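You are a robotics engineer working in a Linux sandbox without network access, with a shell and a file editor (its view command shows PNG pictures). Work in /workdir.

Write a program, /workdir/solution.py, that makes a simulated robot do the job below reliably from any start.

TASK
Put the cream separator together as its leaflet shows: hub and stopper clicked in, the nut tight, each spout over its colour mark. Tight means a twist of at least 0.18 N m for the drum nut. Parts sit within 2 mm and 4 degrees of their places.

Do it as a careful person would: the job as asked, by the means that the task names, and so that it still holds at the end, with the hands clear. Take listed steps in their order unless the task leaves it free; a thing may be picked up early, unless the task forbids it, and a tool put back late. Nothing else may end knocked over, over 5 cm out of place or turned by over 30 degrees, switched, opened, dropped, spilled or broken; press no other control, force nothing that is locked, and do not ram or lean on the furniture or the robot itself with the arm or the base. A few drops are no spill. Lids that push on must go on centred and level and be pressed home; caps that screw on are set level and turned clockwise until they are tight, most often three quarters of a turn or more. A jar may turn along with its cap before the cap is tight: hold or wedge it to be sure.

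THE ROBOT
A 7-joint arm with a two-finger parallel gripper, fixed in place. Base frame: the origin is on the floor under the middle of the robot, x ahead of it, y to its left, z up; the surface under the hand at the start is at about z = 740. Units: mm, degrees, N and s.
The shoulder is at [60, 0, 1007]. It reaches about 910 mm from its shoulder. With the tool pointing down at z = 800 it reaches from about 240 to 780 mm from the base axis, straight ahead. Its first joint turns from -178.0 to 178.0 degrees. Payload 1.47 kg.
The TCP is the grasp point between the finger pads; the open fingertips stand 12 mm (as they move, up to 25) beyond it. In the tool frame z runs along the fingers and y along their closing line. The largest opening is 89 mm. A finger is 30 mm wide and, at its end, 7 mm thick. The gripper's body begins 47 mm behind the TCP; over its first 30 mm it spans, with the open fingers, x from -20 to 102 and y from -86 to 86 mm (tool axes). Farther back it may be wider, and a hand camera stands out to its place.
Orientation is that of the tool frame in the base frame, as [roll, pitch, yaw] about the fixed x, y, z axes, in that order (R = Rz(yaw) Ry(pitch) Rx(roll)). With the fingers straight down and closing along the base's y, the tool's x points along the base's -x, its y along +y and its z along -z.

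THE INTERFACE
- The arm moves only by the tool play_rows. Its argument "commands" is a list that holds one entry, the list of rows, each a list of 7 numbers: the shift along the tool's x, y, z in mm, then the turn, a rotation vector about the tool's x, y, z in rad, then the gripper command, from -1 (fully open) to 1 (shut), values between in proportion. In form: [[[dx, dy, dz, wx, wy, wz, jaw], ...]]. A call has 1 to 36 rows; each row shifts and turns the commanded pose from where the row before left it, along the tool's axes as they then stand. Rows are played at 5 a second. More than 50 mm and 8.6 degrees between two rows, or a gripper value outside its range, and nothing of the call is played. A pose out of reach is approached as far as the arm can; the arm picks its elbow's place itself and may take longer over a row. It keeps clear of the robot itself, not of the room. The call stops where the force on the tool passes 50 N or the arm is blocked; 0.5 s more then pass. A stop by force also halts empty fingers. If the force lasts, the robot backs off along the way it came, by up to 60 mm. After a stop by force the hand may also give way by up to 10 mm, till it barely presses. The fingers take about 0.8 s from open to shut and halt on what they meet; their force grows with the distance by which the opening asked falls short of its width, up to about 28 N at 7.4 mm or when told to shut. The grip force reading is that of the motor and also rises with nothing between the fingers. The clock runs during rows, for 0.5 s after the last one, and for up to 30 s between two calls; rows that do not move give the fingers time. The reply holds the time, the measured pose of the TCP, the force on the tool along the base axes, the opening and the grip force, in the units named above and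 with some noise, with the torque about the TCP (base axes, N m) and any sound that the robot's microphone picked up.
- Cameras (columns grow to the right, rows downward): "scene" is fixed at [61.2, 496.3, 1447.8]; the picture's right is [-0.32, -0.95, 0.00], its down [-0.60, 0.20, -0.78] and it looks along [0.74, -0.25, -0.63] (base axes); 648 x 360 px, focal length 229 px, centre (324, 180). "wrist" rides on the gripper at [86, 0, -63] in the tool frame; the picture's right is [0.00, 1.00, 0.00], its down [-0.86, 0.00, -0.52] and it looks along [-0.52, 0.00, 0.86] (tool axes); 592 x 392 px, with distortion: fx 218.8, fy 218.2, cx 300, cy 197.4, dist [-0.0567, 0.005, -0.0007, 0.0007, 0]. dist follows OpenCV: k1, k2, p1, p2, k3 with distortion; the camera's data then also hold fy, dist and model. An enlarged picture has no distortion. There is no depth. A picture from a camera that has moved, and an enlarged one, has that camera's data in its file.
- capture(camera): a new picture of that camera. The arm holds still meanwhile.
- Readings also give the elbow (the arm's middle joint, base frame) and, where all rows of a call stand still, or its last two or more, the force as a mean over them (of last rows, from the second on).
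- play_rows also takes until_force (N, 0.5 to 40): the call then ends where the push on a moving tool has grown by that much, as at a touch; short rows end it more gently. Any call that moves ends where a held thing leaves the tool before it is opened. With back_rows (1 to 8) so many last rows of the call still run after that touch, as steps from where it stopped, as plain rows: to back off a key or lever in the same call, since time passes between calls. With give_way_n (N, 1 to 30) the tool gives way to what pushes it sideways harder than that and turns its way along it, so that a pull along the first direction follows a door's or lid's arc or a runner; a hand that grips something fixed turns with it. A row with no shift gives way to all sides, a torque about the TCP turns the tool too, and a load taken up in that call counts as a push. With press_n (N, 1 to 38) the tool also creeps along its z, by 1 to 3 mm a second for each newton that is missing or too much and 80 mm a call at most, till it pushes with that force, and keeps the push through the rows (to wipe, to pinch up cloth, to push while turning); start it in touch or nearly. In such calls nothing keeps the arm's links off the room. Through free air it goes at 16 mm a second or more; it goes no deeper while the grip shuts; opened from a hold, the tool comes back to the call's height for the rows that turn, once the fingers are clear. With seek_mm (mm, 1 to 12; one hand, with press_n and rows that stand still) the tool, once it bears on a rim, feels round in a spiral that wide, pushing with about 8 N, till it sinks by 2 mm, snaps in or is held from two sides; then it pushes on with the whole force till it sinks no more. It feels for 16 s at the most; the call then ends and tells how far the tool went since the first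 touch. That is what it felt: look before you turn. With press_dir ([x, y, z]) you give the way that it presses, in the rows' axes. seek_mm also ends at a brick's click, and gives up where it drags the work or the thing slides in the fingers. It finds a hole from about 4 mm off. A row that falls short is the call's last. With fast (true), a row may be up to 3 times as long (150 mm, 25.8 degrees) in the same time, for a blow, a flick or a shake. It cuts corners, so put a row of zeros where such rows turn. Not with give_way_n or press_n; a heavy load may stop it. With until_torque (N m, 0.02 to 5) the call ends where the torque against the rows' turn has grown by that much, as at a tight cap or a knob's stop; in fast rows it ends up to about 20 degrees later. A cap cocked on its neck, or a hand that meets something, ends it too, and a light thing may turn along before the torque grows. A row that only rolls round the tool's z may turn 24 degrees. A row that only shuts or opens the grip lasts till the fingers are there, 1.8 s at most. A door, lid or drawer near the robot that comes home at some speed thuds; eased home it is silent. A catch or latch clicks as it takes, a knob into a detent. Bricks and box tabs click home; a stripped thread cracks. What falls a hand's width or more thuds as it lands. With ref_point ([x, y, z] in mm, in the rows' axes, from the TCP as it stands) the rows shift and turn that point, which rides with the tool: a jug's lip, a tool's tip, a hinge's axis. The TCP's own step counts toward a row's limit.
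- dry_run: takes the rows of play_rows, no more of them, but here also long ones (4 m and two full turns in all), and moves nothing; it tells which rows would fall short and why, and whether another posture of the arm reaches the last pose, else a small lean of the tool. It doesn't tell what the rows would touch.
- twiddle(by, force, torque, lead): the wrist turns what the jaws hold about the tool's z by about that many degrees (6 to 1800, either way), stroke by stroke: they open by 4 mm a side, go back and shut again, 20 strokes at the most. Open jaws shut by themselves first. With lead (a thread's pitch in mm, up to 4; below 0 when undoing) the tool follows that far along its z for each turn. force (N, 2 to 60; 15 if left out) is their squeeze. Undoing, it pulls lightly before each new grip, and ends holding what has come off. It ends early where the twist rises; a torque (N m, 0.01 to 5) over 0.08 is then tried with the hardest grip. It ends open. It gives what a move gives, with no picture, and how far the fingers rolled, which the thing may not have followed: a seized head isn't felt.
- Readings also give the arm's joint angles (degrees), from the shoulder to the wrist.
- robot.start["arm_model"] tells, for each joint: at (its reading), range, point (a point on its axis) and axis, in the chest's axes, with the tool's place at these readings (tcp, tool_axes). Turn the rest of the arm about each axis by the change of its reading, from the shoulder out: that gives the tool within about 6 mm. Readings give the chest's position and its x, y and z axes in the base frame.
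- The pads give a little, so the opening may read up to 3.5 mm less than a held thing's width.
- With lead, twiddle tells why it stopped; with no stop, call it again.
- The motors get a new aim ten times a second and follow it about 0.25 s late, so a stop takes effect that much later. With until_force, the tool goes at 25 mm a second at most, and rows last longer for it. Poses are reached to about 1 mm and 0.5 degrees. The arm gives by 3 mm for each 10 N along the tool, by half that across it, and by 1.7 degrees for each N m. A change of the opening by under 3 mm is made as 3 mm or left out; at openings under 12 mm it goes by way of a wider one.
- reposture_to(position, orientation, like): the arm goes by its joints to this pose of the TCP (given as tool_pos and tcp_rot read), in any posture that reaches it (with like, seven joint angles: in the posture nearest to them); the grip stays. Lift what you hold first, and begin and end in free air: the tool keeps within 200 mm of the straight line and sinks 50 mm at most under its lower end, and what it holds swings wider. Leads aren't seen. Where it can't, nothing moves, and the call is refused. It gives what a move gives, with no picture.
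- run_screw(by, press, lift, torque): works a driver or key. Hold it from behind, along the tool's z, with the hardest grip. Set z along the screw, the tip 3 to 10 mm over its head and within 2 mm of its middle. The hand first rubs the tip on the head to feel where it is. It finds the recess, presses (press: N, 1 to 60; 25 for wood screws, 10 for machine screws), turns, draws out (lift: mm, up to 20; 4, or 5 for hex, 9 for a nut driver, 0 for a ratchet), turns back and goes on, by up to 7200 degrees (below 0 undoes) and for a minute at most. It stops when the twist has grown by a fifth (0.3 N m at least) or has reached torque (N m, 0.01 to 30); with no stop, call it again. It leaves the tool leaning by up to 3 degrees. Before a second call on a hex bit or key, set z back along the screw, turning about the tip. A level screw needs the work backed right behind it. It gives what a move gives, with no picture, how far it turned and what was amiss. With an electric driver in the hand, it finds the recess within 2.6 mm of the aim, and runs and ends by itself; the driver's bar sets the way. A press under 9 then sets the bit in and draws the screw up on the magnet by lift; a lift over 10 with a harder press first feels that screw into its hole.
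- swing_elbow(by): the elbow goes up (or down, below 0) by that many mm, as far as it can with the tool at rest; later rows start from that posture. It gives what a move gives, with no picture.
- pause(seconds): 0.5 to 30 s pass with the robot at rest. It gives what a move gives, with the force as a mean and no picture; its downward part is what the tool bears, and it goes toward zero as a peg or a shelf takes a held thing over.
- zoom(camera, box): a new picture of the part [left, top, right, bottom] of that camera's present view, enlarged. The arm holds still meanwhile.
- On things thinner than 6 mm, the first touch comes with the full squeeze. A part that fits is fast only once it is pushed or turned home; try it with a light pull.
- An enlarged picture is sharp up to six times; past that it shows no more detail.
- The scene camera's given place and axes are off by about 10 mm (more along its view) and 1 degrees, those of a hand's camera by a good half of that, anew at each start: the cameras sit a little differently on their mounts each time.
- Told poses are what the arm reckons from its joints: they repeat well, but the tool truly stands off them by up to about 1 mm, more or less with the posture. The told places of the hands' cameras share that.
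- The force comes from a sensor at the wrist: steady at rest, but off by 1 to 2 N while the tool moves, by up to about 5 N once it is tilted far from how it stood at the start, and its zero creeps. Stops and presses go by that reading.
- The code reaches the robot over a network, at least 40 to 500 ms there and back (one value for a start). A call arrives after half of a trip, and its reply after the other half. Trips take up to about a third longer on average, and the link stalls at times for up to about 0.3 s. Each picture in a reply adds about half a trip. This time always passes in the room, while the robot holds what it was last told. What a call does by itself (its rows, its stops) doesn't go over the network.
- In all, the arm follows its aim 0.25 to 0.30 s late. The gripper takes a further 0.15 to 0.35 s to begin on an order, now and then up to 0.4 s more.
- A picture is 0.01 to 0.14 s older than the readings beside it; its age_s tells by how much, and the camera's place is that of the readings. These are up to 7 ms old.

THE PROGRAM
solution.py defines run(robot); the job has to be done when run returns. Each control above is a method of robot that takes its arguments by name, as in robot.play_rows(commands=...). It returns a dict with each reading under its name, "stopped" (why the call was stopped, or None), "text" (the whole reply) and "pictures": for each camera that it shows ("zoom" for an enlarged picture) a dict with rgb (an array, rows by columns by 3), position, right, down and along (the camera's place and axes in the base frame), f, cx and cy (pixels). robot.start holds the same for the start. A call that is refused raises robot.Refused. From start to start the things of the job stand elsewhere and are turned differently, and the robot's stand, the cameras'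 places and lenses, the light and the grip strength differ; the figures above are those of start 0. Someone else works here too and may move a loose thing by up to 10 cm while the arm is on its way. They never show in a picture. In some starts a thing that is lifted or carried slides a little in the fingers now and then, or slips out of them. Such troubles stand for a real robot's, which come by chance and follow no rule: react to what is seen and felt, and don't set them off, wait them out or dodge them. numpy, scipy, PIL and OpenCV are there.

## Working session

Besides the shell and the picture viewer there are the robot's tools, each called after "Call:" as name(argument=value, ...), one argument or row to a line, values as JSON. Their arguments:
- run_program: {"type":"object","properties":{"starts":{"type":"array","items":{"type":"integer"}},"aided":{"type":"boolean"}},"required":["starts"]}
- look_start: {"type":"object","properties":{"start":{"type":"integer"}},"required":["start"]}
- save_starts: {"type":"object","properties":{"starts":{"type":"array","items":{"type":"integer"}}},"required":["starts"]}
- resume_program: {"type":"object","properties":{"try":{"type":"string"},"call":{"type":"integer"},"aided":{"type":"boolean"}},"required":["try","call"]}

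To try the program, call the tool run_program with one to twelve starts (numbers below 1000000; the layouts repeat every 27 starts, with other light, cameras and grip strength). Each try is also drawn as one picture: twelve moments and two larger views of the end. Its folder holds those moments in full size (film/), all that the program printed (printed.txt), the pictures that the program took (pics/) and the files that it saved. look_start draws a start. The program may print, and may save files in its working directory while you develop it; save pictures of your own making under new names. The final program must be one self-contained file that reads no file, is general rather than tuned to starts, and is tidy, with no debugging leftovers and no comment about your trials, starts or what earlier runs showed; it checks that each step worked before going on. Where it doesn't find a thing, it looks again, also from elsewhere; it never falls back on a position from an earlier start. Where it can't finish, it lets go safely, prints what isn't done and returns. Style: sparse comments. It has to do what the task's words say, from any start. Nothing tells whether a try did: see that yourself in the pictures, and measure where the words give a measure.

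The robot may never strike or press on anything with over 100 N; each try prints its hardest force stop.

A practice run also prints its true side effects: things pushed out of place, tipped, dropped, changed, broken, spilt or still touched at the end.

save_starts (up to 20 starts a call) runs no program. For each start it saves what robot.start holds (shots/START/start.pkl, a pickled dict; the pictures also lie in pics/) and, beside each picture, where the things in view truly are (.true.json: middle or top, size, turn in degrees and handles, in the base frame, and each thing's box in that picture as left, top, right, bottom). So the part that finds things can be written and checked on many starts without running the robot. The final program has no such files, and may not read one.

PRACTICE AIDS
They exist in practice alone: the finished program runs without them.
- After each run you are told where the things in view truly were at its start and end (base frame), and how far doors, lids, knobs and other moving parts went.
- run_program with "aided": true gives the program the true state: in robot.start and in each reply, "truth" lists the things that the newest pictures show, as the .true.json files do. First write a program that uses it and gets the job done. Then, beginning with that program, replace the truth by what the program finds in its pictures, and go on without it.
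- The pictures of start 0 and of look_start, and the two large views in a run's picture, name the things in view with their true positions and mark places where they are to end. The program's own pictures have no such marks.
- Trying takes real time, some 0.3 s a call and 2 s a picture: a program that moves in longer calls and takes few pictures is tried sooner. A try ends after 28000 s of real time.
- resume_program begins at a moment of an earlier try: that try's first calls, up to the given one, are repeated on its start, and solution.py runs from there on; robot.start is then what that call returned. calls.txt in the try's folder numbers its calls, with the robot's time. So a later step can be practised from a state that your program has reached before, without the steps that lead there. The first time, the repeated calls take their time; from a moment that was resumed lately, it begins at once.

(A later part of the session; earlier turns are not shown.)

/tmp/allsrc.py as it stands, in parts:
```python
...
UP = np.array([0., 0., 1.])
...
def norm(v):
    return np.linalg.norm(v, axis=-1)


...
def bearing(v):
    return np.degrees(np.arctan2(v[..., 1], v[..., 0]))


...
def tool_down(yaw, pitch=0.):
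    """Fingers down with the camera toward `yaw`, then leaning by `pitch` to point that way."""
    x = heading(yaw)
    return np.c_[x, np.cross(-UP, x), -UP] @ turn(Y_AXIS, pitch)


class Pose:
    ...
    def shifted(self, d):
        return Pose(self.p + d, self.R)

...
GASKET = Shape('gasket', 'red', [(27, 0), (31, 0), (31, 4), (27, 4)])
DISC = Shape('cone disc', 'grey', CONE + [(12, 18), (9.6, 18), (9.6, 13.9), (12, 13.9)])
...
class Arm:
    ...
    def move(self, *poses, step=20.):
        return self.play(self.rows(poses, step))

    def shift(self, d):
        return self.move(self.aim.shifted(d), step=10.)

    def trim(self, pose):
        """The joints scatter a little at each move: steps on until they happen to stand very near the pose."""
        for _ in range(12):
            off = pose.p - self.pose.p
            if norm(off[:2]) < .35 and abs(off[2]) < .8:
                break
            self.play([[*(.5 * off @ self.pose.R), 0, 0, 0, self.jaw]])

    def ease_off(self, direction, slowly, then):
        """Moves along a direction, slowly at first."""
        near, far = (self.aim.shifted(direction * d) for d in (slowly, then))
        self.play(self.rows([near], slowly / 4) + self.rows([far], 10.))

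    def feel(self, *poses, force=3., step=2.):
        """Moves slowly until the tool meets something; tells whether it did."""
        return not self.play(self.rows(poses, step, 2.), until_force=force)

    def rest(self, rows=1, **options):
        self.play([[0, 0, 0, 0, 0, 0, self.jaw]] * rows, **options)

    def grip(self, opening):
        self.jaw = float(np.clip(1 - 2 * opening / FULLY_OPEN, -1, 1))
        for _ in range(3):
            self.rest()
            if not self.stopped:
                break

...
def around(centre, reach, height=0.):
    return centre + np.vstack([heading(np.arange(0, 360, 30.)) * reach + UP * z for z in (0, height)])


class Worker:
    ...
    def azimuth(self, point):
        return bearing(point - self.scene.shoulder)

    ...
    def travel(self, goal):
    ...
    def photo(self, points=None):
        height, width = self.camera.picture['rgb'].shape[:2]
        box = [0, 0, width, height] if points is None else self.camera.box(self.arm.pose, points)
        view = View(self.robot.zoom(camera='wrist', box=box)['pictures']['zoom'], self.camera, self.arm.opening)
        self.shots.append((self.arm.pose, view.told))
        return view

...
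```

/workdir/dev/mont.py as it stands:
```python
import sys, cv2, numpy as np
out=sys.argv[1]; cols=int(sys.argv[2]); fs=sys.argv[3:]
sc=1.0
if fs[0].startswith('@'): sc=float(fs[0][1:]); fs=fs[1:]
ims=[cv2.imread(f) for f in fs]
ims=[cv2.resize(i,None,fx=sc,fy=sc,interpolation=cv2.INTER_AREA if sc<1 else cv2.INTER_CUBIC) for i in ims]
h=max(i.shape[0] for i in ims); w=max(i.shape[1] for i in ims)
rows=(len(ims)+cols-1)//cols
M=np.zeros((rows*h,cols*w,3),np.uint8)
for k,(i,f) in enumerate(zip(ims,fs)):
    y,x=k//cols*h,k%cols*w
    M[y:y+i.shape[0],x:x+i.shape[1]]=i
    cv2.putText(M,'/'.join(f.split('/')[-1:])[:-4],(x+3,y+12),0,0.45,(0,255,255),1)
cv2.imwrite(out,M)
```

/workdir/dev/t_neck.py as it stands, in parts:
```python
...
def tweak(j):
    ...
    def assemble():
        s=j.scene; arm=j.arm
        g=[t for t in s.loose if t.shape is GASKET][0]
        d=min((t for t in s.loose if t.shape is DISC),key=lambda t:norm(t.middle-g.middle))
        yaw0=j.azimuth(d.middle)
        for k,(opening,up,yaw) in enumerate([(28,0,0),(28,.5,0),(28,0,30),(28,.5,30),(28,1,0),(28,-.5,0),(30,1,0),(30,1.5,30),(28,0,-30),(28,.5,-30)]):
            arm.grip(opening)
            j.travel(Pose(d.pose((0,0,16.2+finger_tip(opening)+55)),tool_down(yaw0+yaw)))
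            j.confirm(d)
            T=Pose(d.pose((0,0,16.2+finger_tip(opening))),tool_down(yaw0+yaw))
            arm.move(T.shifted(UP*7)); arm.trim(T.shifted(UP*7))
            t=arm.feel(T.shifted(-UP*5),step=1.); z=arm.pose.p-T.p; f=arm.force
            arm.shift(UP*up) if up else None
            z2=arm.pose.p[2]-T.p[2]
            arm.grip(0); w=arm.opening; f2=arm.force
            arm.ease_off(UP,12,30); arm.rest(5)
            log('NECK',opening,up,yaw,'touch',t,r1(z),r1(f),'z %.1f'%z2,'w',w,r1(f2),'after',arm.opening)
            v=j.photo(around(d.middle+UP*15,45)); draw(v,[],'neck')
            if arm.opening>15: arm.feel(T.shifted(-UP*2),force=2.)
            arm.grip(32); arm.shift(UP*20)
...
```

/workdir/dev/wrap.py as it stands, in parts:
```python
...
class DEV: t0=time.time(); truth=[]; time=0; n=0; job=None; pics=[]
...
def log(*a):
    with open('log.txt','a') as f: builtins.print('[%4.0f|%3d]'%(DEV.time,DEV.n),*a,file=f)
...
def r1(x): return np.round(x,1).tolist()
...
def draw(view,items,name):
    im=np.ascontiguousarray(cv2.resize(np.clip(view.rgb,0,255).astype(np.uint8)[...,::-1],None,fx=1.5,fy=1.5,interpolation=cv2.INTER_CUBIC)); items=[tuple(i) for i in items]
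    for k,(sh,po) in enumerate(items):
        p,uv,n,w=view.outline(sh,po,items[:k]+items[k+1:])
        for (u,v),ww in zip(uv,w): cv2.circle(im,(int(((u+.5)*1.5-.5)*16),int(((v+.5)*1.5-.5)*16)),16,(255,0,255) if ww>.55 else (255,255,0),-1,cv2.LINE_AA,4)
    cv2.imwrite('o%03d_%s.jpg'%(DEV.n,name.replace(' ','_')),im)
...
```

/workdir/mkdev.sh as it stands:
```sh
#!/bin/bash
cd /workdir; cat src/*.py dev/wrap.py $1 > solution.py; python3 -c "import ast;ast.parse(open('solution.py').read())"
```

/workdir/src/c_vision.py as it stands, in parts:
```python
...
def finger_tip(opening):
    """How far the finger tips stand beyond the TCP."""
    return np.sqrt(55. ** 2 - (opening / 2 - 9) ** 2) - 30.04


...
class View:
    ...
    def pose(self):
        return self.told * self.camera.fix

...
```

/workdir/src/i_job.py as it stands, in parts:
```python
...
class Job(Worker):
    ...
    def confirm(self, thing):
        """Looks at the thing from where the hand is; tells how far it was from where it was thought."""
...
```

```bash
cd /workdir && grep "NECK\|stopped\|!!" runs/050_start11/log.txt | cut -c1-170; dev/lg 051_start6 | cut -c1-150; python3 dev/mont.py /tmp/m.png 4 @0.5 runs/050_start11/o*neck.jpg
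```

```text
[ 351| 14]      . play_rows 14 stopped in row 1: the held thing left the tool; the commanded pose is  [] [383.7, 299.1, 799.9] F [-0.1, -0.1, 0.7] w 0.0
[ 353| 16]      . play_rows 16 stopped in row 3: the held thing left the tool; the commanded pose is  [] [384.4, 300.0, 805.5] F [-0.3, -0.2, -0.3] w 0.0
[ 355| 17] NECK 28 0 0 touch True [-0.4, 0.1, -2.8] [0.1, 0.0, -0.3] z -2.8 w 0.0 [-0.0, -0.0, 0.5] after 0.0
[ 375| 33]      . play_rows 33 stopped in row 1: the held thing left the tool; the commanded pose is  [] [385.1, 300.4, 800.0] F [-0.3, -0.1, 0.7] w 0.0
[ 377| 35]      . play_rows 35 stopped in row 3: the held thing left the tool; the commanded pose is  [] [385.3, 300.4, 805.3] F [-0.2, 0.5, 0.1] w 0.0
[ 378| 36] NECK 28 0.5 0 touch True [0.5, 0.1, -3.3] [-0.1, -0.3, 0.5] z -3.3 w 0.0 [-0.1, -0.0, 0.5] after 0.0
[ 395| 47]      . play_rows 47 stopped in row 5: the held thing left the tool; the commanded pose is  [] [384.4, 300.8, 803.6] F [-0.1, 0.3, 0.0] w 0.0
[ 396| 48] NECK 28 0 30 touch False [0.1, 0.5, -3.2] [0.1, 0.4, 2.2] z -3.2 w 24.6 [-0.8, -0.6, 6.8] after 0.0
[ 412| 59]      . play_rows 59 stopped in row 4: the held thing left the tool; the commanded pose is  [] [384.1, 300.7, 802.9] F [-0.3, 0.4, 0.1] w 0.0
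[ 413| 60] NECK 28 0.5 30 touch False [0.1, 0.3, -3.2] [-0.4, 0.4, 1.8] z -3.3 w 0.0 [-0.9, 0.0, 6.8] after 0.0
[ 434| 77]      . play_rows 77 stopped in row 4: the held thing left the tool; the commanded pose is  [] [384.5, 300.3, 805.1] F [-0.2, 0.5, 0.2] w 0.0
[ 436| 78] NECK 28 1 0 touch True [-0.2, 0.3, -3.4] [-0.3, 0.1, 0.6] z -2.3 w 0.0 [-0.3, -0.2, 4.0] after 0.0
[ 453| 92]      . play_rows 92 stopped in row 3: the held thing left the tool; the commanded pose is  [] [384.0, 299.7, 800.8] F [0.3, 0.3, -0.1] w 5.1
[ 455| 93] NECK 28 -0.5 0 touch True [0.2, 0.1, -3.1] [-0.1, 0.0, 0.5] z -3.1 w 23.0 [-0.3, -0.2, 4.8] after 0.0
[ 481|116]      . play_rows 116 stopped in row 3: the held thing left the tool; the commanded pose is  [] [385.1, 300.8, 801.1] F [0.1, 0.4, 0.3] w 0.0
[ 482|117] NECK 30 1 0 touch False [0.2, 0.3, -3.7] [-0.2, 0.0, 2.5] z -3.7 w 22.6 [-0.4, -0.2, 4.5] after 0.0
[ 497|127]      . play_rows 127 stopped in row 1: the held thing left the tool; the commanded pose is  [] [386.5, 300.3, 800.1] F [-0.4, -0.1, 1.0] w 0.0
[ 502|130] NECK 30 1.5 30 touch False [0.1, 0.2, -3.5] [-0.3, 0.1, 2.0] z -3.5 w 0.0 [-0.2, 0.1, 0.3] after 0.0
[ 520|141] NECK 28 0 -30 touch True [0.6, 0.3, -3.4] [0.1, 0.2, 0.1] z -3.4 w 25.4 [-0.1, 0.1, 2.6] after 25.4
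[ 543|154] NECK 28 0.5 -30 touch False [0.4, 0.1, -3.5] [0.0, 0.2, 2.1] z -3.6 w 25.4 [-0.3, -0.1, 4.4] after 25.4
[ 550|158] !! The cream separator is put together.
[0] plan cone disc cost 11.9 w 50 lean 24 tool tilt 15 [608.0,552.1,772.8]
[3] confirm cone disc moved 3.9 0.79 err [0.3,0.0,-1.5] tilt 14.0/14
[3] plan cone disc cost 11.7 w 50 lean 32 tool tilt 19 [607.6,551.2,769.6]
[5] confirm cone disc moved 0.1 0.80 err [0.3,-0.0,-1.4] tilt 14.1/14
[9] gripped w 49.2 reach 4 short -1.6
[12] held 0.82 shift [0.3,0.2,0.5] turn 0.5 err [0.5,0.1,-1.0] tilt 0.5/1
[12] tower True 0.63 [590.5,65.0,738.8] err [0.5,-0.0,-1.1] tilt 0.0/0
[14] held 0.82 shift [0.2,0.0,-0.1] turn 0.2 err [0.0,-0.2,-1.6] tilt 0.1/1
[14] tower True 0.63 [590.7,64.9,738.8] err [0.7,-0.1,-1.1] tilt 0.0/0
[16] lowered True [[-0.2,0.6,15.4]] F [-1.2,-0.2,0.6] w 49.2
[24] touch 132.0 +0.9
[25] == MOUNTED cone disc 114 call 25
[25] !! The cream separator is put together.
[26] end,real 564 s
```

View /tmp/m.png

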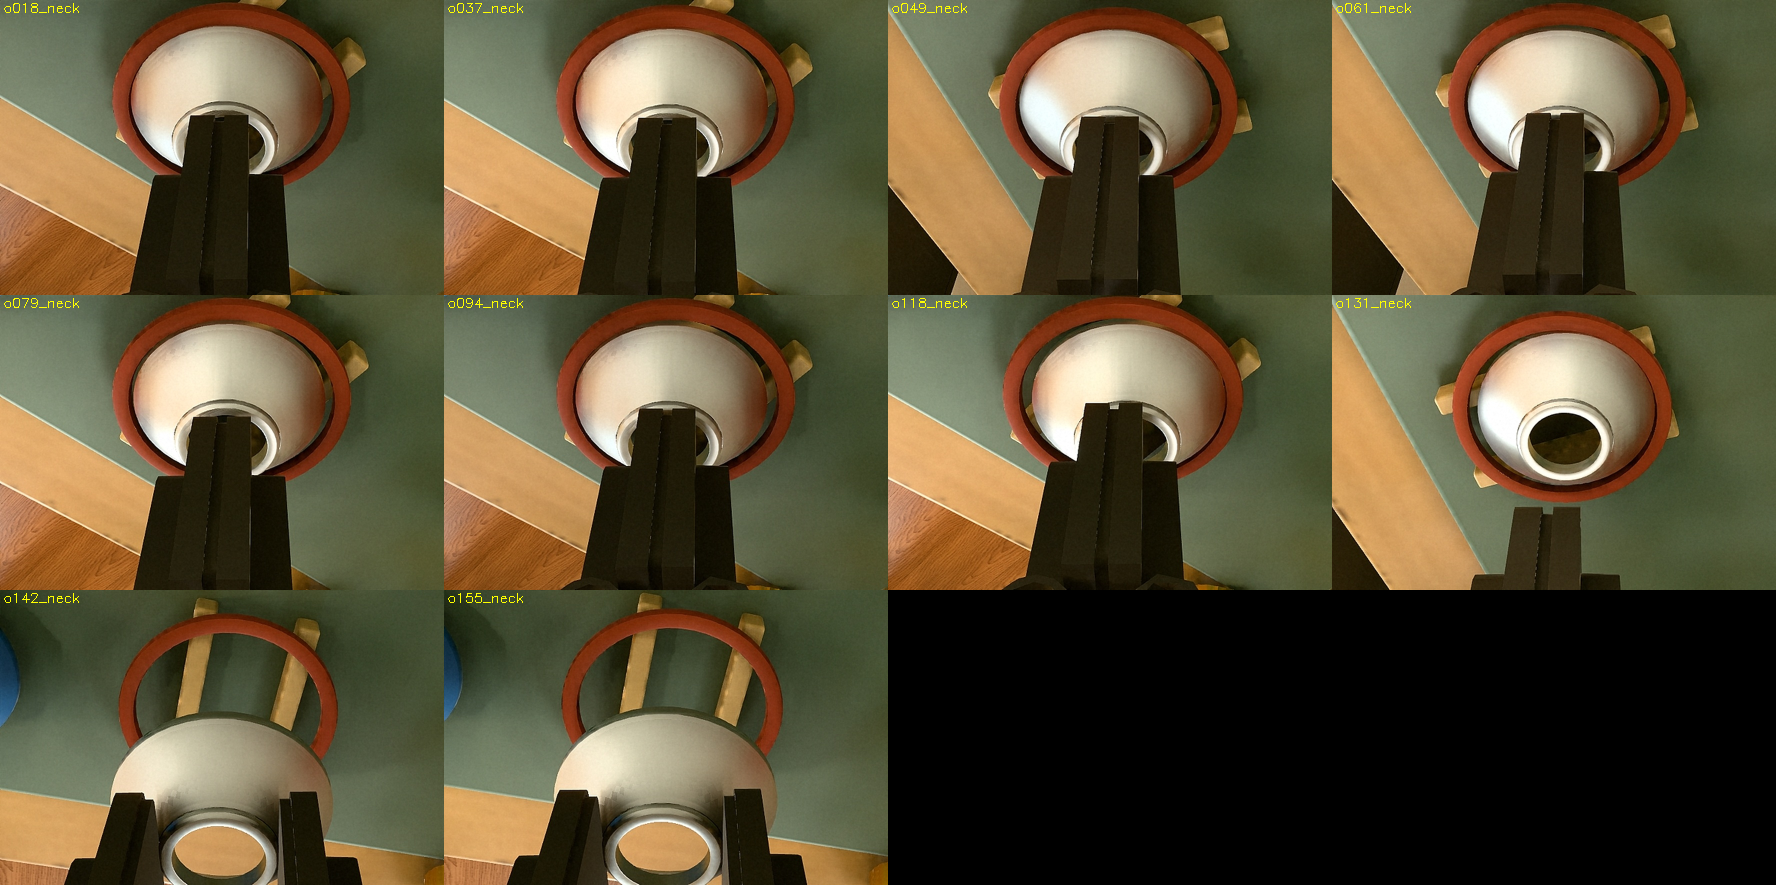

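```bash
cd /workdir && sed -i 's/enumerate(\[(28,0,0).*\]):/enumerate([(28,0,y) for y in range(-50,51,5)]):/' dev/t_neck.py && sed -i "s/            v=j.photo(around(d.middle+UP\*15,45)); draw(v,\[\],'neck')/            log('NECKyaw',round(yaw0+yaw),[t['yaw'] for t in DEV.truth if t['name']=='cone disc' and norm(np.array(t['centre'])-d.middle)<15])/" dev/t_neck.py && ./mkdev.sh dev/t_neck.py && tail -20 dev/t_neck.py
```

```text
        s=j.scene; arm=j.arm
        g=[t for t in s.loose if t.shape is GASKET][0]
        d=min((t for t in s.loose if t.shape is DISC),key=lambda t:norm(t.middle-g.middle))
        yaw0=j.azimuth(d.middle)
        for k,(opening,up,yaw) in enumerate([(28,0,y) for y in range(-50,51,5)]):
            arm.grip(opening)
            j.travel(Pose(d.pose((0,0,16.2+finger_tip(opening)+55)),tool_down(yaw0+yaw)))
            j.confirm(d)
            T=Pose(d.pose((0,0,16.2+finger_tip(opening))),tool_down(yaw0+yaw))
            arm.move(T.shifted(UP*7)); arm.trim(T.shifted(UP*7))
            t=arm.feel(T.shifted(-UP*5),step=1.); z=arm.pose.p-T.p; f=arm.force
            arm.shift(UP*up) if up else None
            z2=arm.pose.p[2]-T.p[2]
            arm.grip(0); w=arm.opening; f2=arm.force
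            arm.ease_off(UP,12,30); arm.rest(5)
            log('NECK',opening,up,yaw,'touch',t,r1(z),r1(f),'z %.1f'%z2,'w',w,r1(f2),'after',arm.opening)
            log('NECKyaw',round(yaw0+yaw),[t['yaw'] for t in DEV.truth if t['name']=='cone disc' and norm(np.array(t['centre'])-d.middle)<15])
            if arm.opening>15: arm.feel(T.shifted(-UP*2),force=2.)
            arm.grip(32); arm.shift(UP*20)
    j.assemble=assemble
```

Call:
resume_program(
  try="044_start11",
  call=132,
  aided=true,
)

```text
start 11: the program ran to its end; ended at 757 s after 299 calls; force stops 0; side effects: none; picture: runs/052_start11/film.png
truly, at the start (base frame, mm): separator housing middle [458.0, 61.0, 790.0], turned -92.0 degrees; rubber gasket middle [384.0, 297.0, 760.0], turned -90.0 degrees; cone disc middle [383.0, 298.0, 767.0], turned -124.0 degrees; cone disc middle [571.0, 323.0, 759.0], turned 2.0 degrees; cone disc middle [526.0, 392.0, 759.0], turned 6.0 degrees; cone disc middle [485.0, 211.0, 767.0], turned -90.0 degrees; cone disc middle [473.0, 521.0, 755.0], turned 48.0 degrees; long necked disc middle [385.0, 383.0, 770.0], turned -90.0 degrees; drum hood middle [653.0, 316.0, 777.0], turned -73.0 degrees; skim milk spout middle [431.0, -113.0, 771.0], turned -90.0 degrees; cream spout middle [422.0, -281.0, 771.0], turned -13.0 degrees; float chamber middle [669.0, 471.0, 763.0], turned -58.0 degrees; hollow float middle [661.0, -395.0, 754.0], turned -24.0 degrees; milk bowl middle [663.0, -167.0, 783.0], turned 7.0 degrees; drum hub middle [637.0, 203.0, 765.0], turned 122.0 degrees; drum nut middle [325.0, 196.0, 752.0], turned 6.0 degrees
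truly, at the end (base frame, mm): separator housing middle [458.0, 61.0, 790.0], turned -92.0 degrees; rubber gasket middle [400.0, 312.0, 758.0], turned -88.0 degrees; cone disc middle [403.0, 311.0, 763.0], turned -72.0 degrees; cone disc middle [571.0, 323.0, 759.0], turned 2.0 degrees; cone disc middle [526.0, 392.0, 759.0], turned 6.0 degrees; cone disc middle [485.0, 211.0, 767.0], turned -90.0 degrees; cone disc middle [473.0, 522.0, 755.0], turned 48.0 degrees; long necked disc middle [385.0, 383.0, 770.0], turned -90.0 degrees; drum hood middle [653.0, 316.0, 777.0], turned -73.0 degrees; skim milk spout middle [431.0, -113.0, 771.0], turned -90.0 degrees; cream spout middle [422.0, -281.0, 771.0], turned -13.0 degrees; float chamber middle [669.0, 472.0, 763.0], turned -58.0 degrees; hollow float middle [661.0, -395.0, 754.0], turned -24.0 degrees; milk bowl middle [663.0, -167.0, 783.0], turned 7.0 degrees; drum hub middle [457.0, 61.0, 864.0], turned 83.0 degrees; drum nut middle [324.0, 196.0, 752.0], turned 6.0 degrees
The cream separator is put together.
```

```bash
cd /workdir && grep "NECK\|!!" runs/052_start11/log.txt | cut -c11-150 | paste - - 
```

```text
 NECK 28 0 -50 touch True [0.1, -0.1, -3.0] [0.3, 0.1, 0.5] z -3.0 w 0.0 [-0.1, -0.1, 0.7] after 0.0	 NECKyaw -7 [-124.0]
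 NECK 28 0 -45 touch True [0.2, 0.2, -3.0] [0.0, 0.2, 0.5] z -3.0 w 0.0 [-0.3, 0.0, 0.6] after 0.0	 NECKyaw -2 [-121.0]
 NECK 28 0 -40 touch True [0.2, 0.1, -2.8] [0.0, 0.2, 0.7] z -2.8 w 0.0 [-0.3, -0.3, 4.9] after 0.0	 NECKyaw 3 [-118.0]
 NECK 28 0 -35 touch True [0.4, -0.0, -2.7] [-0.3, 0.4, 0.5] z -2.7 w 0.0 [-0.3, 0.1, 0.6] after 0.0	 NECKyaw 8 [-115.0]
 NECK 28 0 -30 touch True [-0.2, 0.3, -3.1] [-0.1, 0.0, 0.5] z -3.1 w 0.0 [-0.5, -0.5, 4.8] after 0.0	 NECKyaw 13 [-112.0]
 NECK 28 0 -25 touch True [0.4, 0.1, -3.1] [-0.2, 0.2, 0.7] z -3.1 w 25.0 [-0.2, 0.1, 2.7] after 0.0	 NECKyaw 18 [-111.0]
 NECK 28 0 -20 touch False [0.1, 0.2, -3.4] [-0.3, 0.1, 2.8] z -3.4 w 25.4 [-0.2, -0.3, 5.4] after 25.4	 NECKyaw 23 [-113.0]
 NECK 28 0 -15 touch True [0.5, 0.1, -3.2] [-0.1, 0.2, 0.8] z -3.2 w 25.4 [-0.1, 0.1, 2.7] after 25.4	 NECKyaw 28 [-112.0]
 NECK 28 0 -10 touch True [0.1, 0.1, -3.2] [-0.1, 0.2, 0.4] z -3.2 w 0.0 [-0.3, 0.2, 0.6] after 0.0	 NECKyaw 33 [-110.0]
 NECK 28 0 -5 touch True [0.1, 0.3, -2.9] [-0.1, 0.1, 0.3] z -2.9 w 0.0 [-0.3, -0.5, 5.2] after 0.0	 NECKyaw 38 [-110.0]
 NECK 28 0 0 touch True [0.2, 0.2, -3.1] [0.1, 0.0, 0.3] z -3.1 w 0.0 [-0.2, 0.3, 5.3] after 0.0	 NECKyaw 43 [-112.0]
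 NECK 28 0 5 touch True [-0.0, 0.2, -2.6] [-0.1, 0.3, 0.4] z -2.6 w 0.0 [-0.4, -0.3, 5.2] after 0.0	 NECKyaw 48 [-115.0]
 NECK 28 0 10 touch True [0.3, 0.4, -3.2] [-0.1, 0.3, 0.1] z -3.2 w 0.0 [-0.3, 0.1, 5.6] after 0.0	 NECKyaw 53 [-110.0]
 NECK 28 0 15 touch False [0.0, 0.2, -3.4] [-0.3, -0.2, 1.9] z -3.4 w 0.0 [-0.8, -0.4, 6.8] after 0.0	 NECKyaw 58 [-105.0]
 NECK 28 0 20 touch True [-0.2, 0.4, -3.4] [0.1, 0.0, 0.5] z -3.4 w 0.0 [0.0, -0.1, 0.6] after 0.0	 NECKyaw 63 [-103.0]
 NECK 28 0 25 touch True [0.0, -0.0, -3.4] [0.2, 0.0, 0.5] z -3.4 w 0.0 [-0.5, -0.0, 5.0] after 0.0	 NECKyaw 68 [-100.0]
 NECK 28 0 30 touch True [-0.1, 0.4, -3.4] [0.4, 0.3, 0.3] z -3.4 w 0.0 [-0.7, -0.0, 5.5] after 0.0	 NECKyaw 73 [-95.0]
 NECK 28 0 35 touch True [0.1, 0.2, -2.2] [0.1, -0.2, 0.4] z -2.2 w 0.0 [0.0, -0.0, 0.6] after 0.0	 NECKyaw 78 [-91.0]
 NECK 28 0 40 touch True [0.5, -0.4, -2.3] [-0.1, 0.2, 0.2] z -2.3 w 0.0 [-0.3, 0.0, 4.0] after 0.0	 NECKyaw 83 [-85.0]
 NECK 28 0 45 touch True [-0.1, 0.3, -3.3] [0.1, -0.1, 0.5] z -3.3 w 0.0 [0.1, -0.1, 0.4] after 0.0	 NECKyaw 88 [-79.0]
 NECK 28 0 50 touch False [0.7, 0.3, -3.4] [-0.4, 0.1, 2.2] z -3.4 w 0.0 [-1.2, -0.2, 4.1] after 0.0	 NECKyaw 93 [-73.0]
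 !! The cream separator is put together.	
```

```bash
cd /workdir && cat > dev/t_across.py <<'E'

RESUME='/workdir/runs/044_start11/state132.pkl'
def tweak(j):
    def assemble():
        s=j.scene; arm=j.arm
        g=[t for t in s.loose if t.shape is GASKET][0]
        yaw=bearing(s.boards[0].R[:,1])
        for k,(shut,deep) in enumerate([(60,4),(59,4),(58,4),(57,4),(55,4),(52,4),(58,1),(55,1),(45,4),(0,4)]):
            arm.grip(72)
            j.travel(Pose(g.pose((0,0,finger_tip(72)+55)),tool_down(yaw)))
            j.confirm(g)
            T=Pose(g.pose((0,0,finger_tip(60)-deep)),tool_down(yaw))
            arm.move(T.shifted(UP*12)); t=arm.feel(T,step=2.)
            arm.grip(shut); w=arm.opening; f2=arm.force
            draw(j.photo(around(g.middle+UP*5,45)),[],'a')
            arm.ease_off(UP,12,30); arm.rest(5)
            draw(j.photo(around(g.middle+UP*15,45)),[],'b')
            log('ACROSS',shut,deep,'touch',t,'w',w,'after',arm.opening,[(t['name'],t['centre'],t['tilt']) for t in DEV.truth if norm((np.array(t['centre'])-g.middle)[:2])<25])
            arm.feel(T,force=2.)
            arm.grip(72); arm.shift(UP*20)
    j.assemble=assemble
E
./mkdev.sh dev/t_across.py
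```

```text
(no output)
```

Call:
resume_program(
  try="044_start11",
  call=132,
  aided=true,
)

```text
start 11: the program ran to its end; ended at 523 s after 131 calls; force stops 0; side effects: none; picture: runs/053_start11/film.png
truly, at the start (base frame, mm): separator housing middle [458.0, 61.0, 790.0], turned -92.0 degrees; rubber gasket middle [384.0, 297.0, 760.0], turned -90.0 degrees; cone disc middle [383.0, 298.0, 767.0], turned -124.0 degrees; cone disc middle [571.0, 323.0, 759.0], turned 2.0 degrees; cone disc middle [526.0, 392.0, 759.0], turned 6.0 degrees; cone disc middle [485.0, 211.0, 767.0], turned -90.0 degrees; cone disc middle [473.0, 521.0, 755.0], turned 48.0 degrees; long necked disc middle [385.0, 383.0, 770.0], turned -90.0 degrees; drum hood middle [653.0, 316.0, 777.0], turned -73.0 degrees; skim milk spout middle [431.0, -113.0, 771.0], turned -90.0 degrees; cream spout middle [422.0, -281.0, 771.0], turned -13.0 degrees; float chamber middle [669.0, 471.0, 763.0], turned -58.0 degrees; hollow float middle [661.0, -395.0, 754.0], turned -24.0 degrees; milk bowl middle [663.0, -167.0, 783.0], turned 7.0 degrees; drum hub middle [637.0, 203.0, 765.0], turned 122.0 degrees; drum nut middle [325.0, 196.0, 752.0], turned 6.0 degrees
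truly, at the end (base frame, mm): separator housing middle [458.0, 61.0, 790.0], turned -92.0 degrees; rubber gasket middle [383.0, 297.0, 760.0], turned -93.0 degrees; cone disc middle [383.0, 295.0, 767.0], turned -124.0 degrees; cone disc middle [571.0, 323.0, 759.0], turned 2.0 degrees; cone disc middle [526.0, 392.0, 759.0], turned 6.0 degrees; cone disc middle [485.0, 211.0, 767.0], turned -90.0 degrees; cone disc middle [473.0, 521.0, 755.0], turned 48.0 degrees; long necked disc middle [385.0, 383.0, 770.0], turned -90.0 degrees; drum hood middle [653.0, 316.0, 777.0], turned -73.0 degrees; skim milk spout middle [431.0, -113.0, 771.0], turned -90.0 degrees; cream spout middle [422.0, -281.0, 771.0], turned -13.0 degrees; float chamber middle [669.0, 471.0, 763.0], turned -58.0 degrees; hollow float middle [661.0, -395.0, 754.0], turned -24.0 degrees; milk bowl middle [663.0, -167.0, 783.0], turned 7.0 degrees; drum hub middle [457.0, 61.0, 864.0], turned 83.0 degrees; drum nut middle [325.0, 196.0, 752.0], turned 6.0 degrees
The cream separator is put together.
```

```bash
cd /workdir && grep "ACROSS\|!!" runs/053_start11/log.txt | cut -c11-190; python3 dev/mont.py /tmp/m.png 4 @0.5 runs/053_start11/o*_b.jpg
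```

```text
 ACROSS 60 4 touch False w 62.0 after 60.1 [('rubber gasket', [383.0, 297.0, 760.0], 0), ('cone disc', [383.0, 298.0, 767.0], 0)]
 ACROSS 59 4 touch False w 62.0 after 58.5 [('rubber gasket', [383.0, 297.0, 760.0], 0), ('cone disc', [383.0, 298.0, 767.0], 0)]
 ACROSS 58 4 touch False w 62.0 after 57.3 [('rubber gasket', [383.0, 297.0, 760.0], 0), ('cone disc', [383.0, 298.0, 767.0], 0)]
 ACROSS 57 4 touch False w 62.0 after 58.5 [('rubber gasket', [383.0, 297.0, 760.0], 0), ('cone disc', [384.0, 298.0, 767.0], 0)]
 ACROSS 55 4 touch False w 62.0 after 56.2 [('rubber gasket', [383.0, 298.0, 760.0], 0), ('cone disc', [384.0, 298.0, 767.0], 0)]
 ACROSS 52 4 touch False w 62.0 after 52.3 [('rubber gasket', [383.0, 299.0, 760.0], 0), ('cone disc', [384.0, 298.0, 767.0], 0)]
 ACROSS 58 1 touch False w 62.0 after 57.3 [('rubber gasket', [383.0, 298.0, 760.0], 0), ('cone disc', [384.0, 298.0, 767.0], 0)]
 ACROSS 55 1 touch False w 62.0 after 56.2 [('rubber gasket', [383.0, 298.0, 760.0], 0), ('cone disc', [384.0, 298.0, 767.0], 0)]
 ACROSS 45 4 touch False w 61.6 after 45.2 [('rubber gasket', [383.0, 298.0, 760.0], 0), ('cone disc', [384.0, 298.0, 767.0], 0)]
 ACROSS 0 4 touch False w 62.0 after 0.0 [('rubber gasket', [383.0, 298.0, 760.0], 0), ('cone disc', [384.0, 298.0, 767.0], 0)]
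 !! The cream separator is put together.
```

View /tmp/m.png

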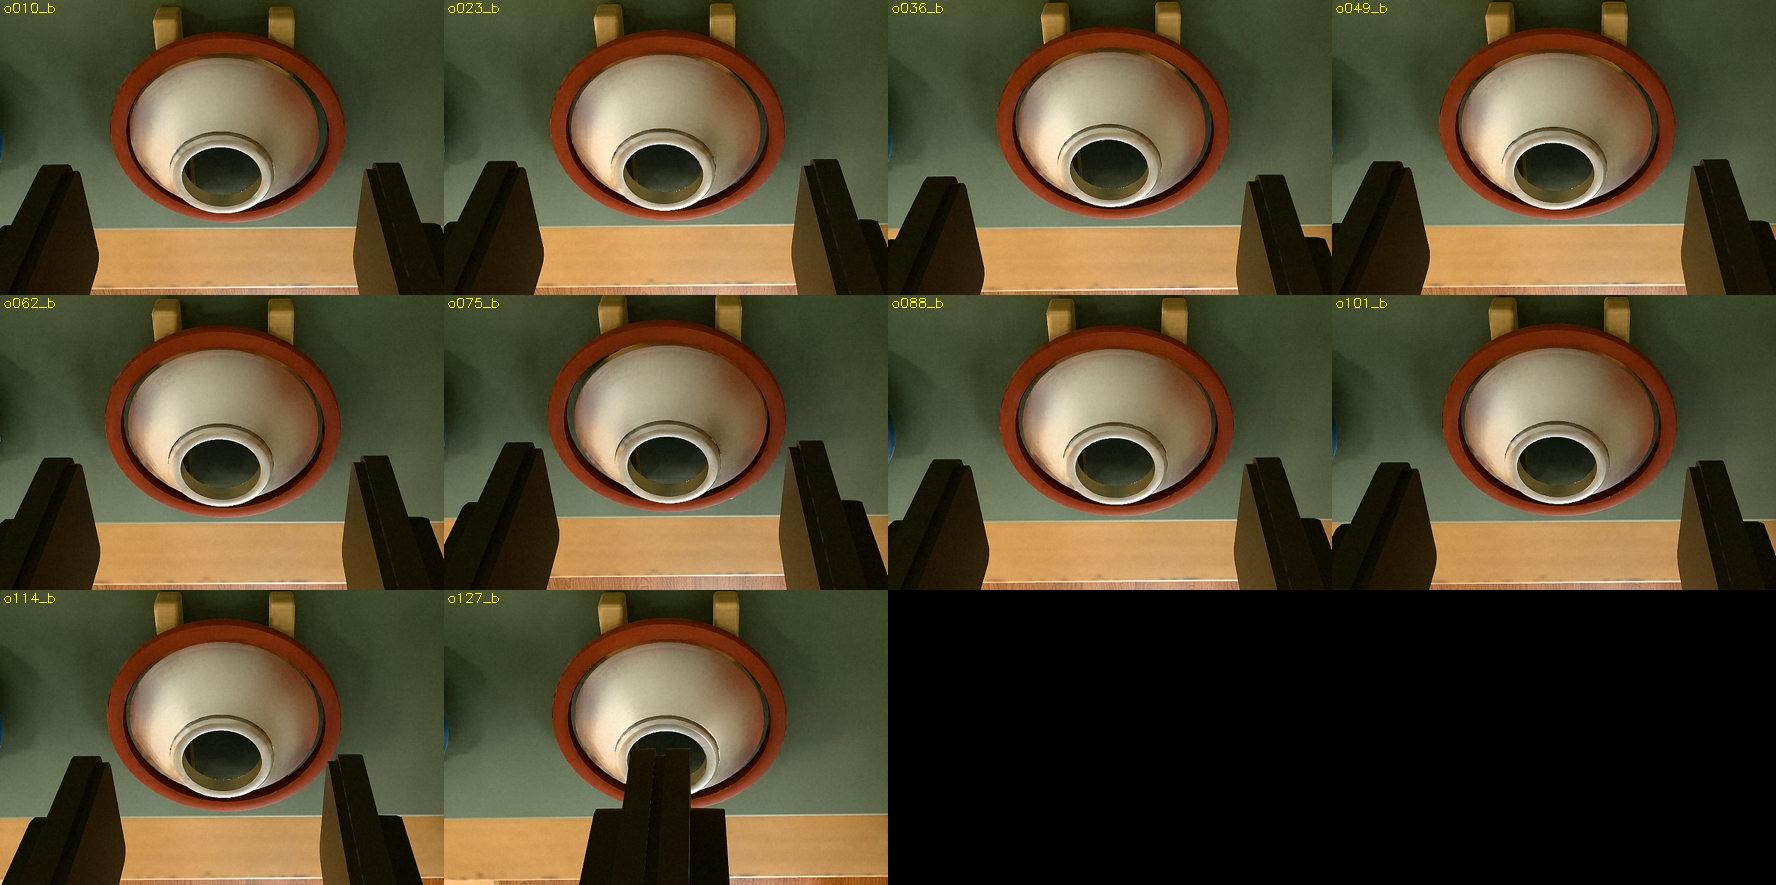

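```bash
cd /workdir && cat > dev/t_inside.py <<'E'

RESUME='/workdir/runs/044_start11/state132.pkl'
def tweak(j):
    def assemble():
        s=j.scene; arm=j.arm
        g=[t for t in s.loose if t.shape is GASKET][0]
        d=min((t for t in s.loose if t.shape is DISC),key=lambda t:norm(t.middle-g.middle))
        yaw0=j.azimuth(d.middle)
        for k,(mode,lean,deep,yaw) in enumerate([('in',40,4,0),('in',40,3,20),('in',40,5,-20),('in',25,3,10),('in',25,2.2,-10),('wall',40,1.5,0),('wall',40,2.5,20),('wall',25,2,-20)]):
            w0=0 if mode=='in' else 12
            arm.grip(w0)
            R=tool_down(yaw0+yaw,lean); c=R@[-15,0 if mode=='in' else 10.8,finger_tip(w0)]
            j.travel(Pose(d.pose((0,0,18))-c-R[:,2]*50,R))
            j.confirm(d)
            if mode=='wall': c=R@[-15,9.5,finger_tip(w0)]
            T=Pose(d.pose((0,0,18-deep))-c,R)
            arm.move(T.shifted(UP*12)); arm.trim(T.shifted(UP*12)); t=arm.feel(T,step=1.5); z=arm.pose.p-T.p
            arm.grip(14 if mode=='in' else 0); w=arm.opening; f2=arm.force
            arm.ease_off(UP,12,30); arm.rest(5)
            draw(j.photo(around(d.middle+UP*15,45)),[],'b')
            log('HOLD',mode,lean,deep,'touch',t,r1(z),'w',w,r1(f2),'after',arm.opening,[(t['name'][:6],t['centre'],t['tilt']) for t in DEV.truth if norm((np.array(t['centre'])-g.middle)[:2])<25])
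            arm.feel(T,force=2.)
            arm.grip(w0); arm.shift(UP*20)
    j.assemble=assemble
E
./mkdev.sh dev/t_inside.py
```

```text
(no output)
```

Call:
resume_program(
  try="044_start11",
  call=132,
  aided=true,
)

```text
start 11: the program ran to its end; ended at 549 s after 135 calls; force stops 0; side effects: none; picture: runs/054_start11/film.png
truly, at the start (base frame, mm): separator housing middle [458.0, 61.0, 790.0], turned -92.0 degrees; rubber gasket middle [384.0, 297.0, 760.0], turned -90.0 degrees; cone disc middle [383.0, 298.0, 767.0], turned -124.0 degrees; cone disc middle [571.0, 323.0, 759.0], turned 2.0 degrees; cone disc middle [526.0, 392.0, 759.0], turned 6.0 degrees; cone disc middle [485.0, 211.0, 767.0], turned -90.0 degrees; cone disc middle [473.0, 521.0, 755.0], turned 48.0 degrees; long necked disc middle [385.0, 383.0, 770.0], turned -90.0 degrees; drum hood middle [653.0, 316.0, 777.0], turned -73.0 degrees; skim milk spout middle [431.0, -113.0, 771.0], turned -90.0 degrees; cream spout middle [422.0, -281.0, 771.0], turned -13.0 degrees; float chamber middle [669.0, 471.0, 763.0], turned -58.0 degrees; hollow float middle [661.0, -395.0, 754.0], turned -24.0 degrees; milk bowl middle [663.0, -167.0, 783.0], turned 7.0 degrees; drum hub middle [637.0, 203.0, 765.0], turned 122.0 degrees; drum nut middle [325.0, 196.0, 752.0], turned 6.0 degrees
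truly, at the end (base frame, mm): separator housing middle [458.0, 61.0, 790.0], turned -92.0 degrees; rubber gasket middle [383.0, 297.0, 760.0], turned -89.0 degrees; cone disc middle [384.0, 296.0, 767.0], turned -126.0 degrees; cone disc middle [571.0, 323.0, 759.0], turned 2.0 degrees; cone disc middle [526.0, 392.0, 759.0], turned 6.0 degrees; cone disc middle [485.0, 211.0, 767.0], turned -90.0 degrees; cone disc middle [473.0, 521.0, 755.0], turned 48.0 degrees; long necked disc middle [385.0, 383.0, 770.0], turned -90.0 degrees; drum hood middle [653.0, 316.0, 777.0], turned -73.0 degrees; skim milk spout middle [431.0, -113.0, 771.0], turned -90.0 degrees; cream spout middle [422.0, -281.0, 771.0], turned -13.0 degrees; float chamber middle [669.0, 471.0, 763.0], turned -58.0 degrees; drum hub middle [457.0, 61.0, 864.0], turned 83.0 degrees; drum nut middle [325.0, 196.0, 752.0], turned 6.0 degrees; drum board middle [495.0, 340.0, 758.0], turned -90.0 degrees
The cream separator is put together.
```

```bash
cd /workdir && grep "HOLD\|!!\|stopped" runs/054_start11/log.txt | cut -c11-200; python3 dev/mont.py /tmp/m.png 4 @0.5 runs/054_start11/o*_b.jpg
```

```text
 HOLD in 40 4 touch False [-0.4, -0.8, -0.3] w 14.4 [0.2, 0.2, 0.4] after 14.4 [('rubber', [384.0, 297.0, 760.0], 0), ('cone d', [384.0, 297.0, 808.0], 0)]
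 HOLD in 40 3 touch False [-1.3, 0.0, 0.6] w 14.4 [0.2, 0.3, 0.3] after 14.4 [('rubber', [383.0, 297.0, 760.0], 0), ('cone d', [382.0, 297.0, 809.0], 1)]
 HOLD in 40 5 touch False [-1.3, 0.2, 0.1] w 14.4 [0.4, 0.4, 1.2] after 14.4 [('rubber', [383.0, 297.0, 760.0], 0), ('cone d', [382.0, 298.0, 808.0], 0)]
 HOLD in 25 3 touch False [-0.6, 0.1, -0.5] w 14.4 [0.1, 0.2, 0.5] after 14.4 [('rubber', [382.0, 298.0, 760.0], 0), ('cone d', [381.0, 298.0, 810.0], 4)]
 HOLD in 25 2.2 touch False [-0.4, -0.2, 0.6] w 14.4 [0.1, 0.1, 0.0] after 14.4 [('rubber', [382.0, 298.0, 760.0], 0), ('cone d', [382.0, 298.0, 809.0], 0)]
      . play_rows 100 stopped in row 3: the held thing left the tool; the commanded pose is  [] [371.8, 302.1, 808.7] F [0.0, 0.2, 0.2] w 0.0
 HOLD wall 40 1.5 touch False [-1.0, 0.2, 0.5] w 0.0 [0.2, 0.0, 1.1] after 0.0 [('rubber', [382.0, 298.0, 760.0], 0), ('cone d', [383.0, 298.0, 767.0], 0)]
      . play_rows 112 stopped in row 3: the held thing left the tool; the commanded pose is  [] [371.5, 298.1, 809.3] F [0.1, 0.2, -0.1] w 0.0
 HOLD wall 40 2.5 touch False [-0.0, -1.1, -0.5] w 0.0 [0.3, -0.1, 1.7] after 0.0 [('rubber', [383.0, 298.0, 760.0], 0), ('cone d', [383.0, 297.0, 767.0], 0)]
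      . play_rows 129 stopped in row 3: the held thing left the tool; the commanded pose is  [] [382.9, 307.0, 810.0] F [0.2, 0.4, 0.0] w 0.0
 HOLD wall 25 2 touch False [0.4, -0.5, 0.5] w 0.0 [0.3, 0.2, 1.1] after 0.0 [('rubber', [383.0, 297.0, 760.0], 0), ('cone d', [384.0, 296.0, 767.0], 0)]
 !! The cream separator is put together.
```

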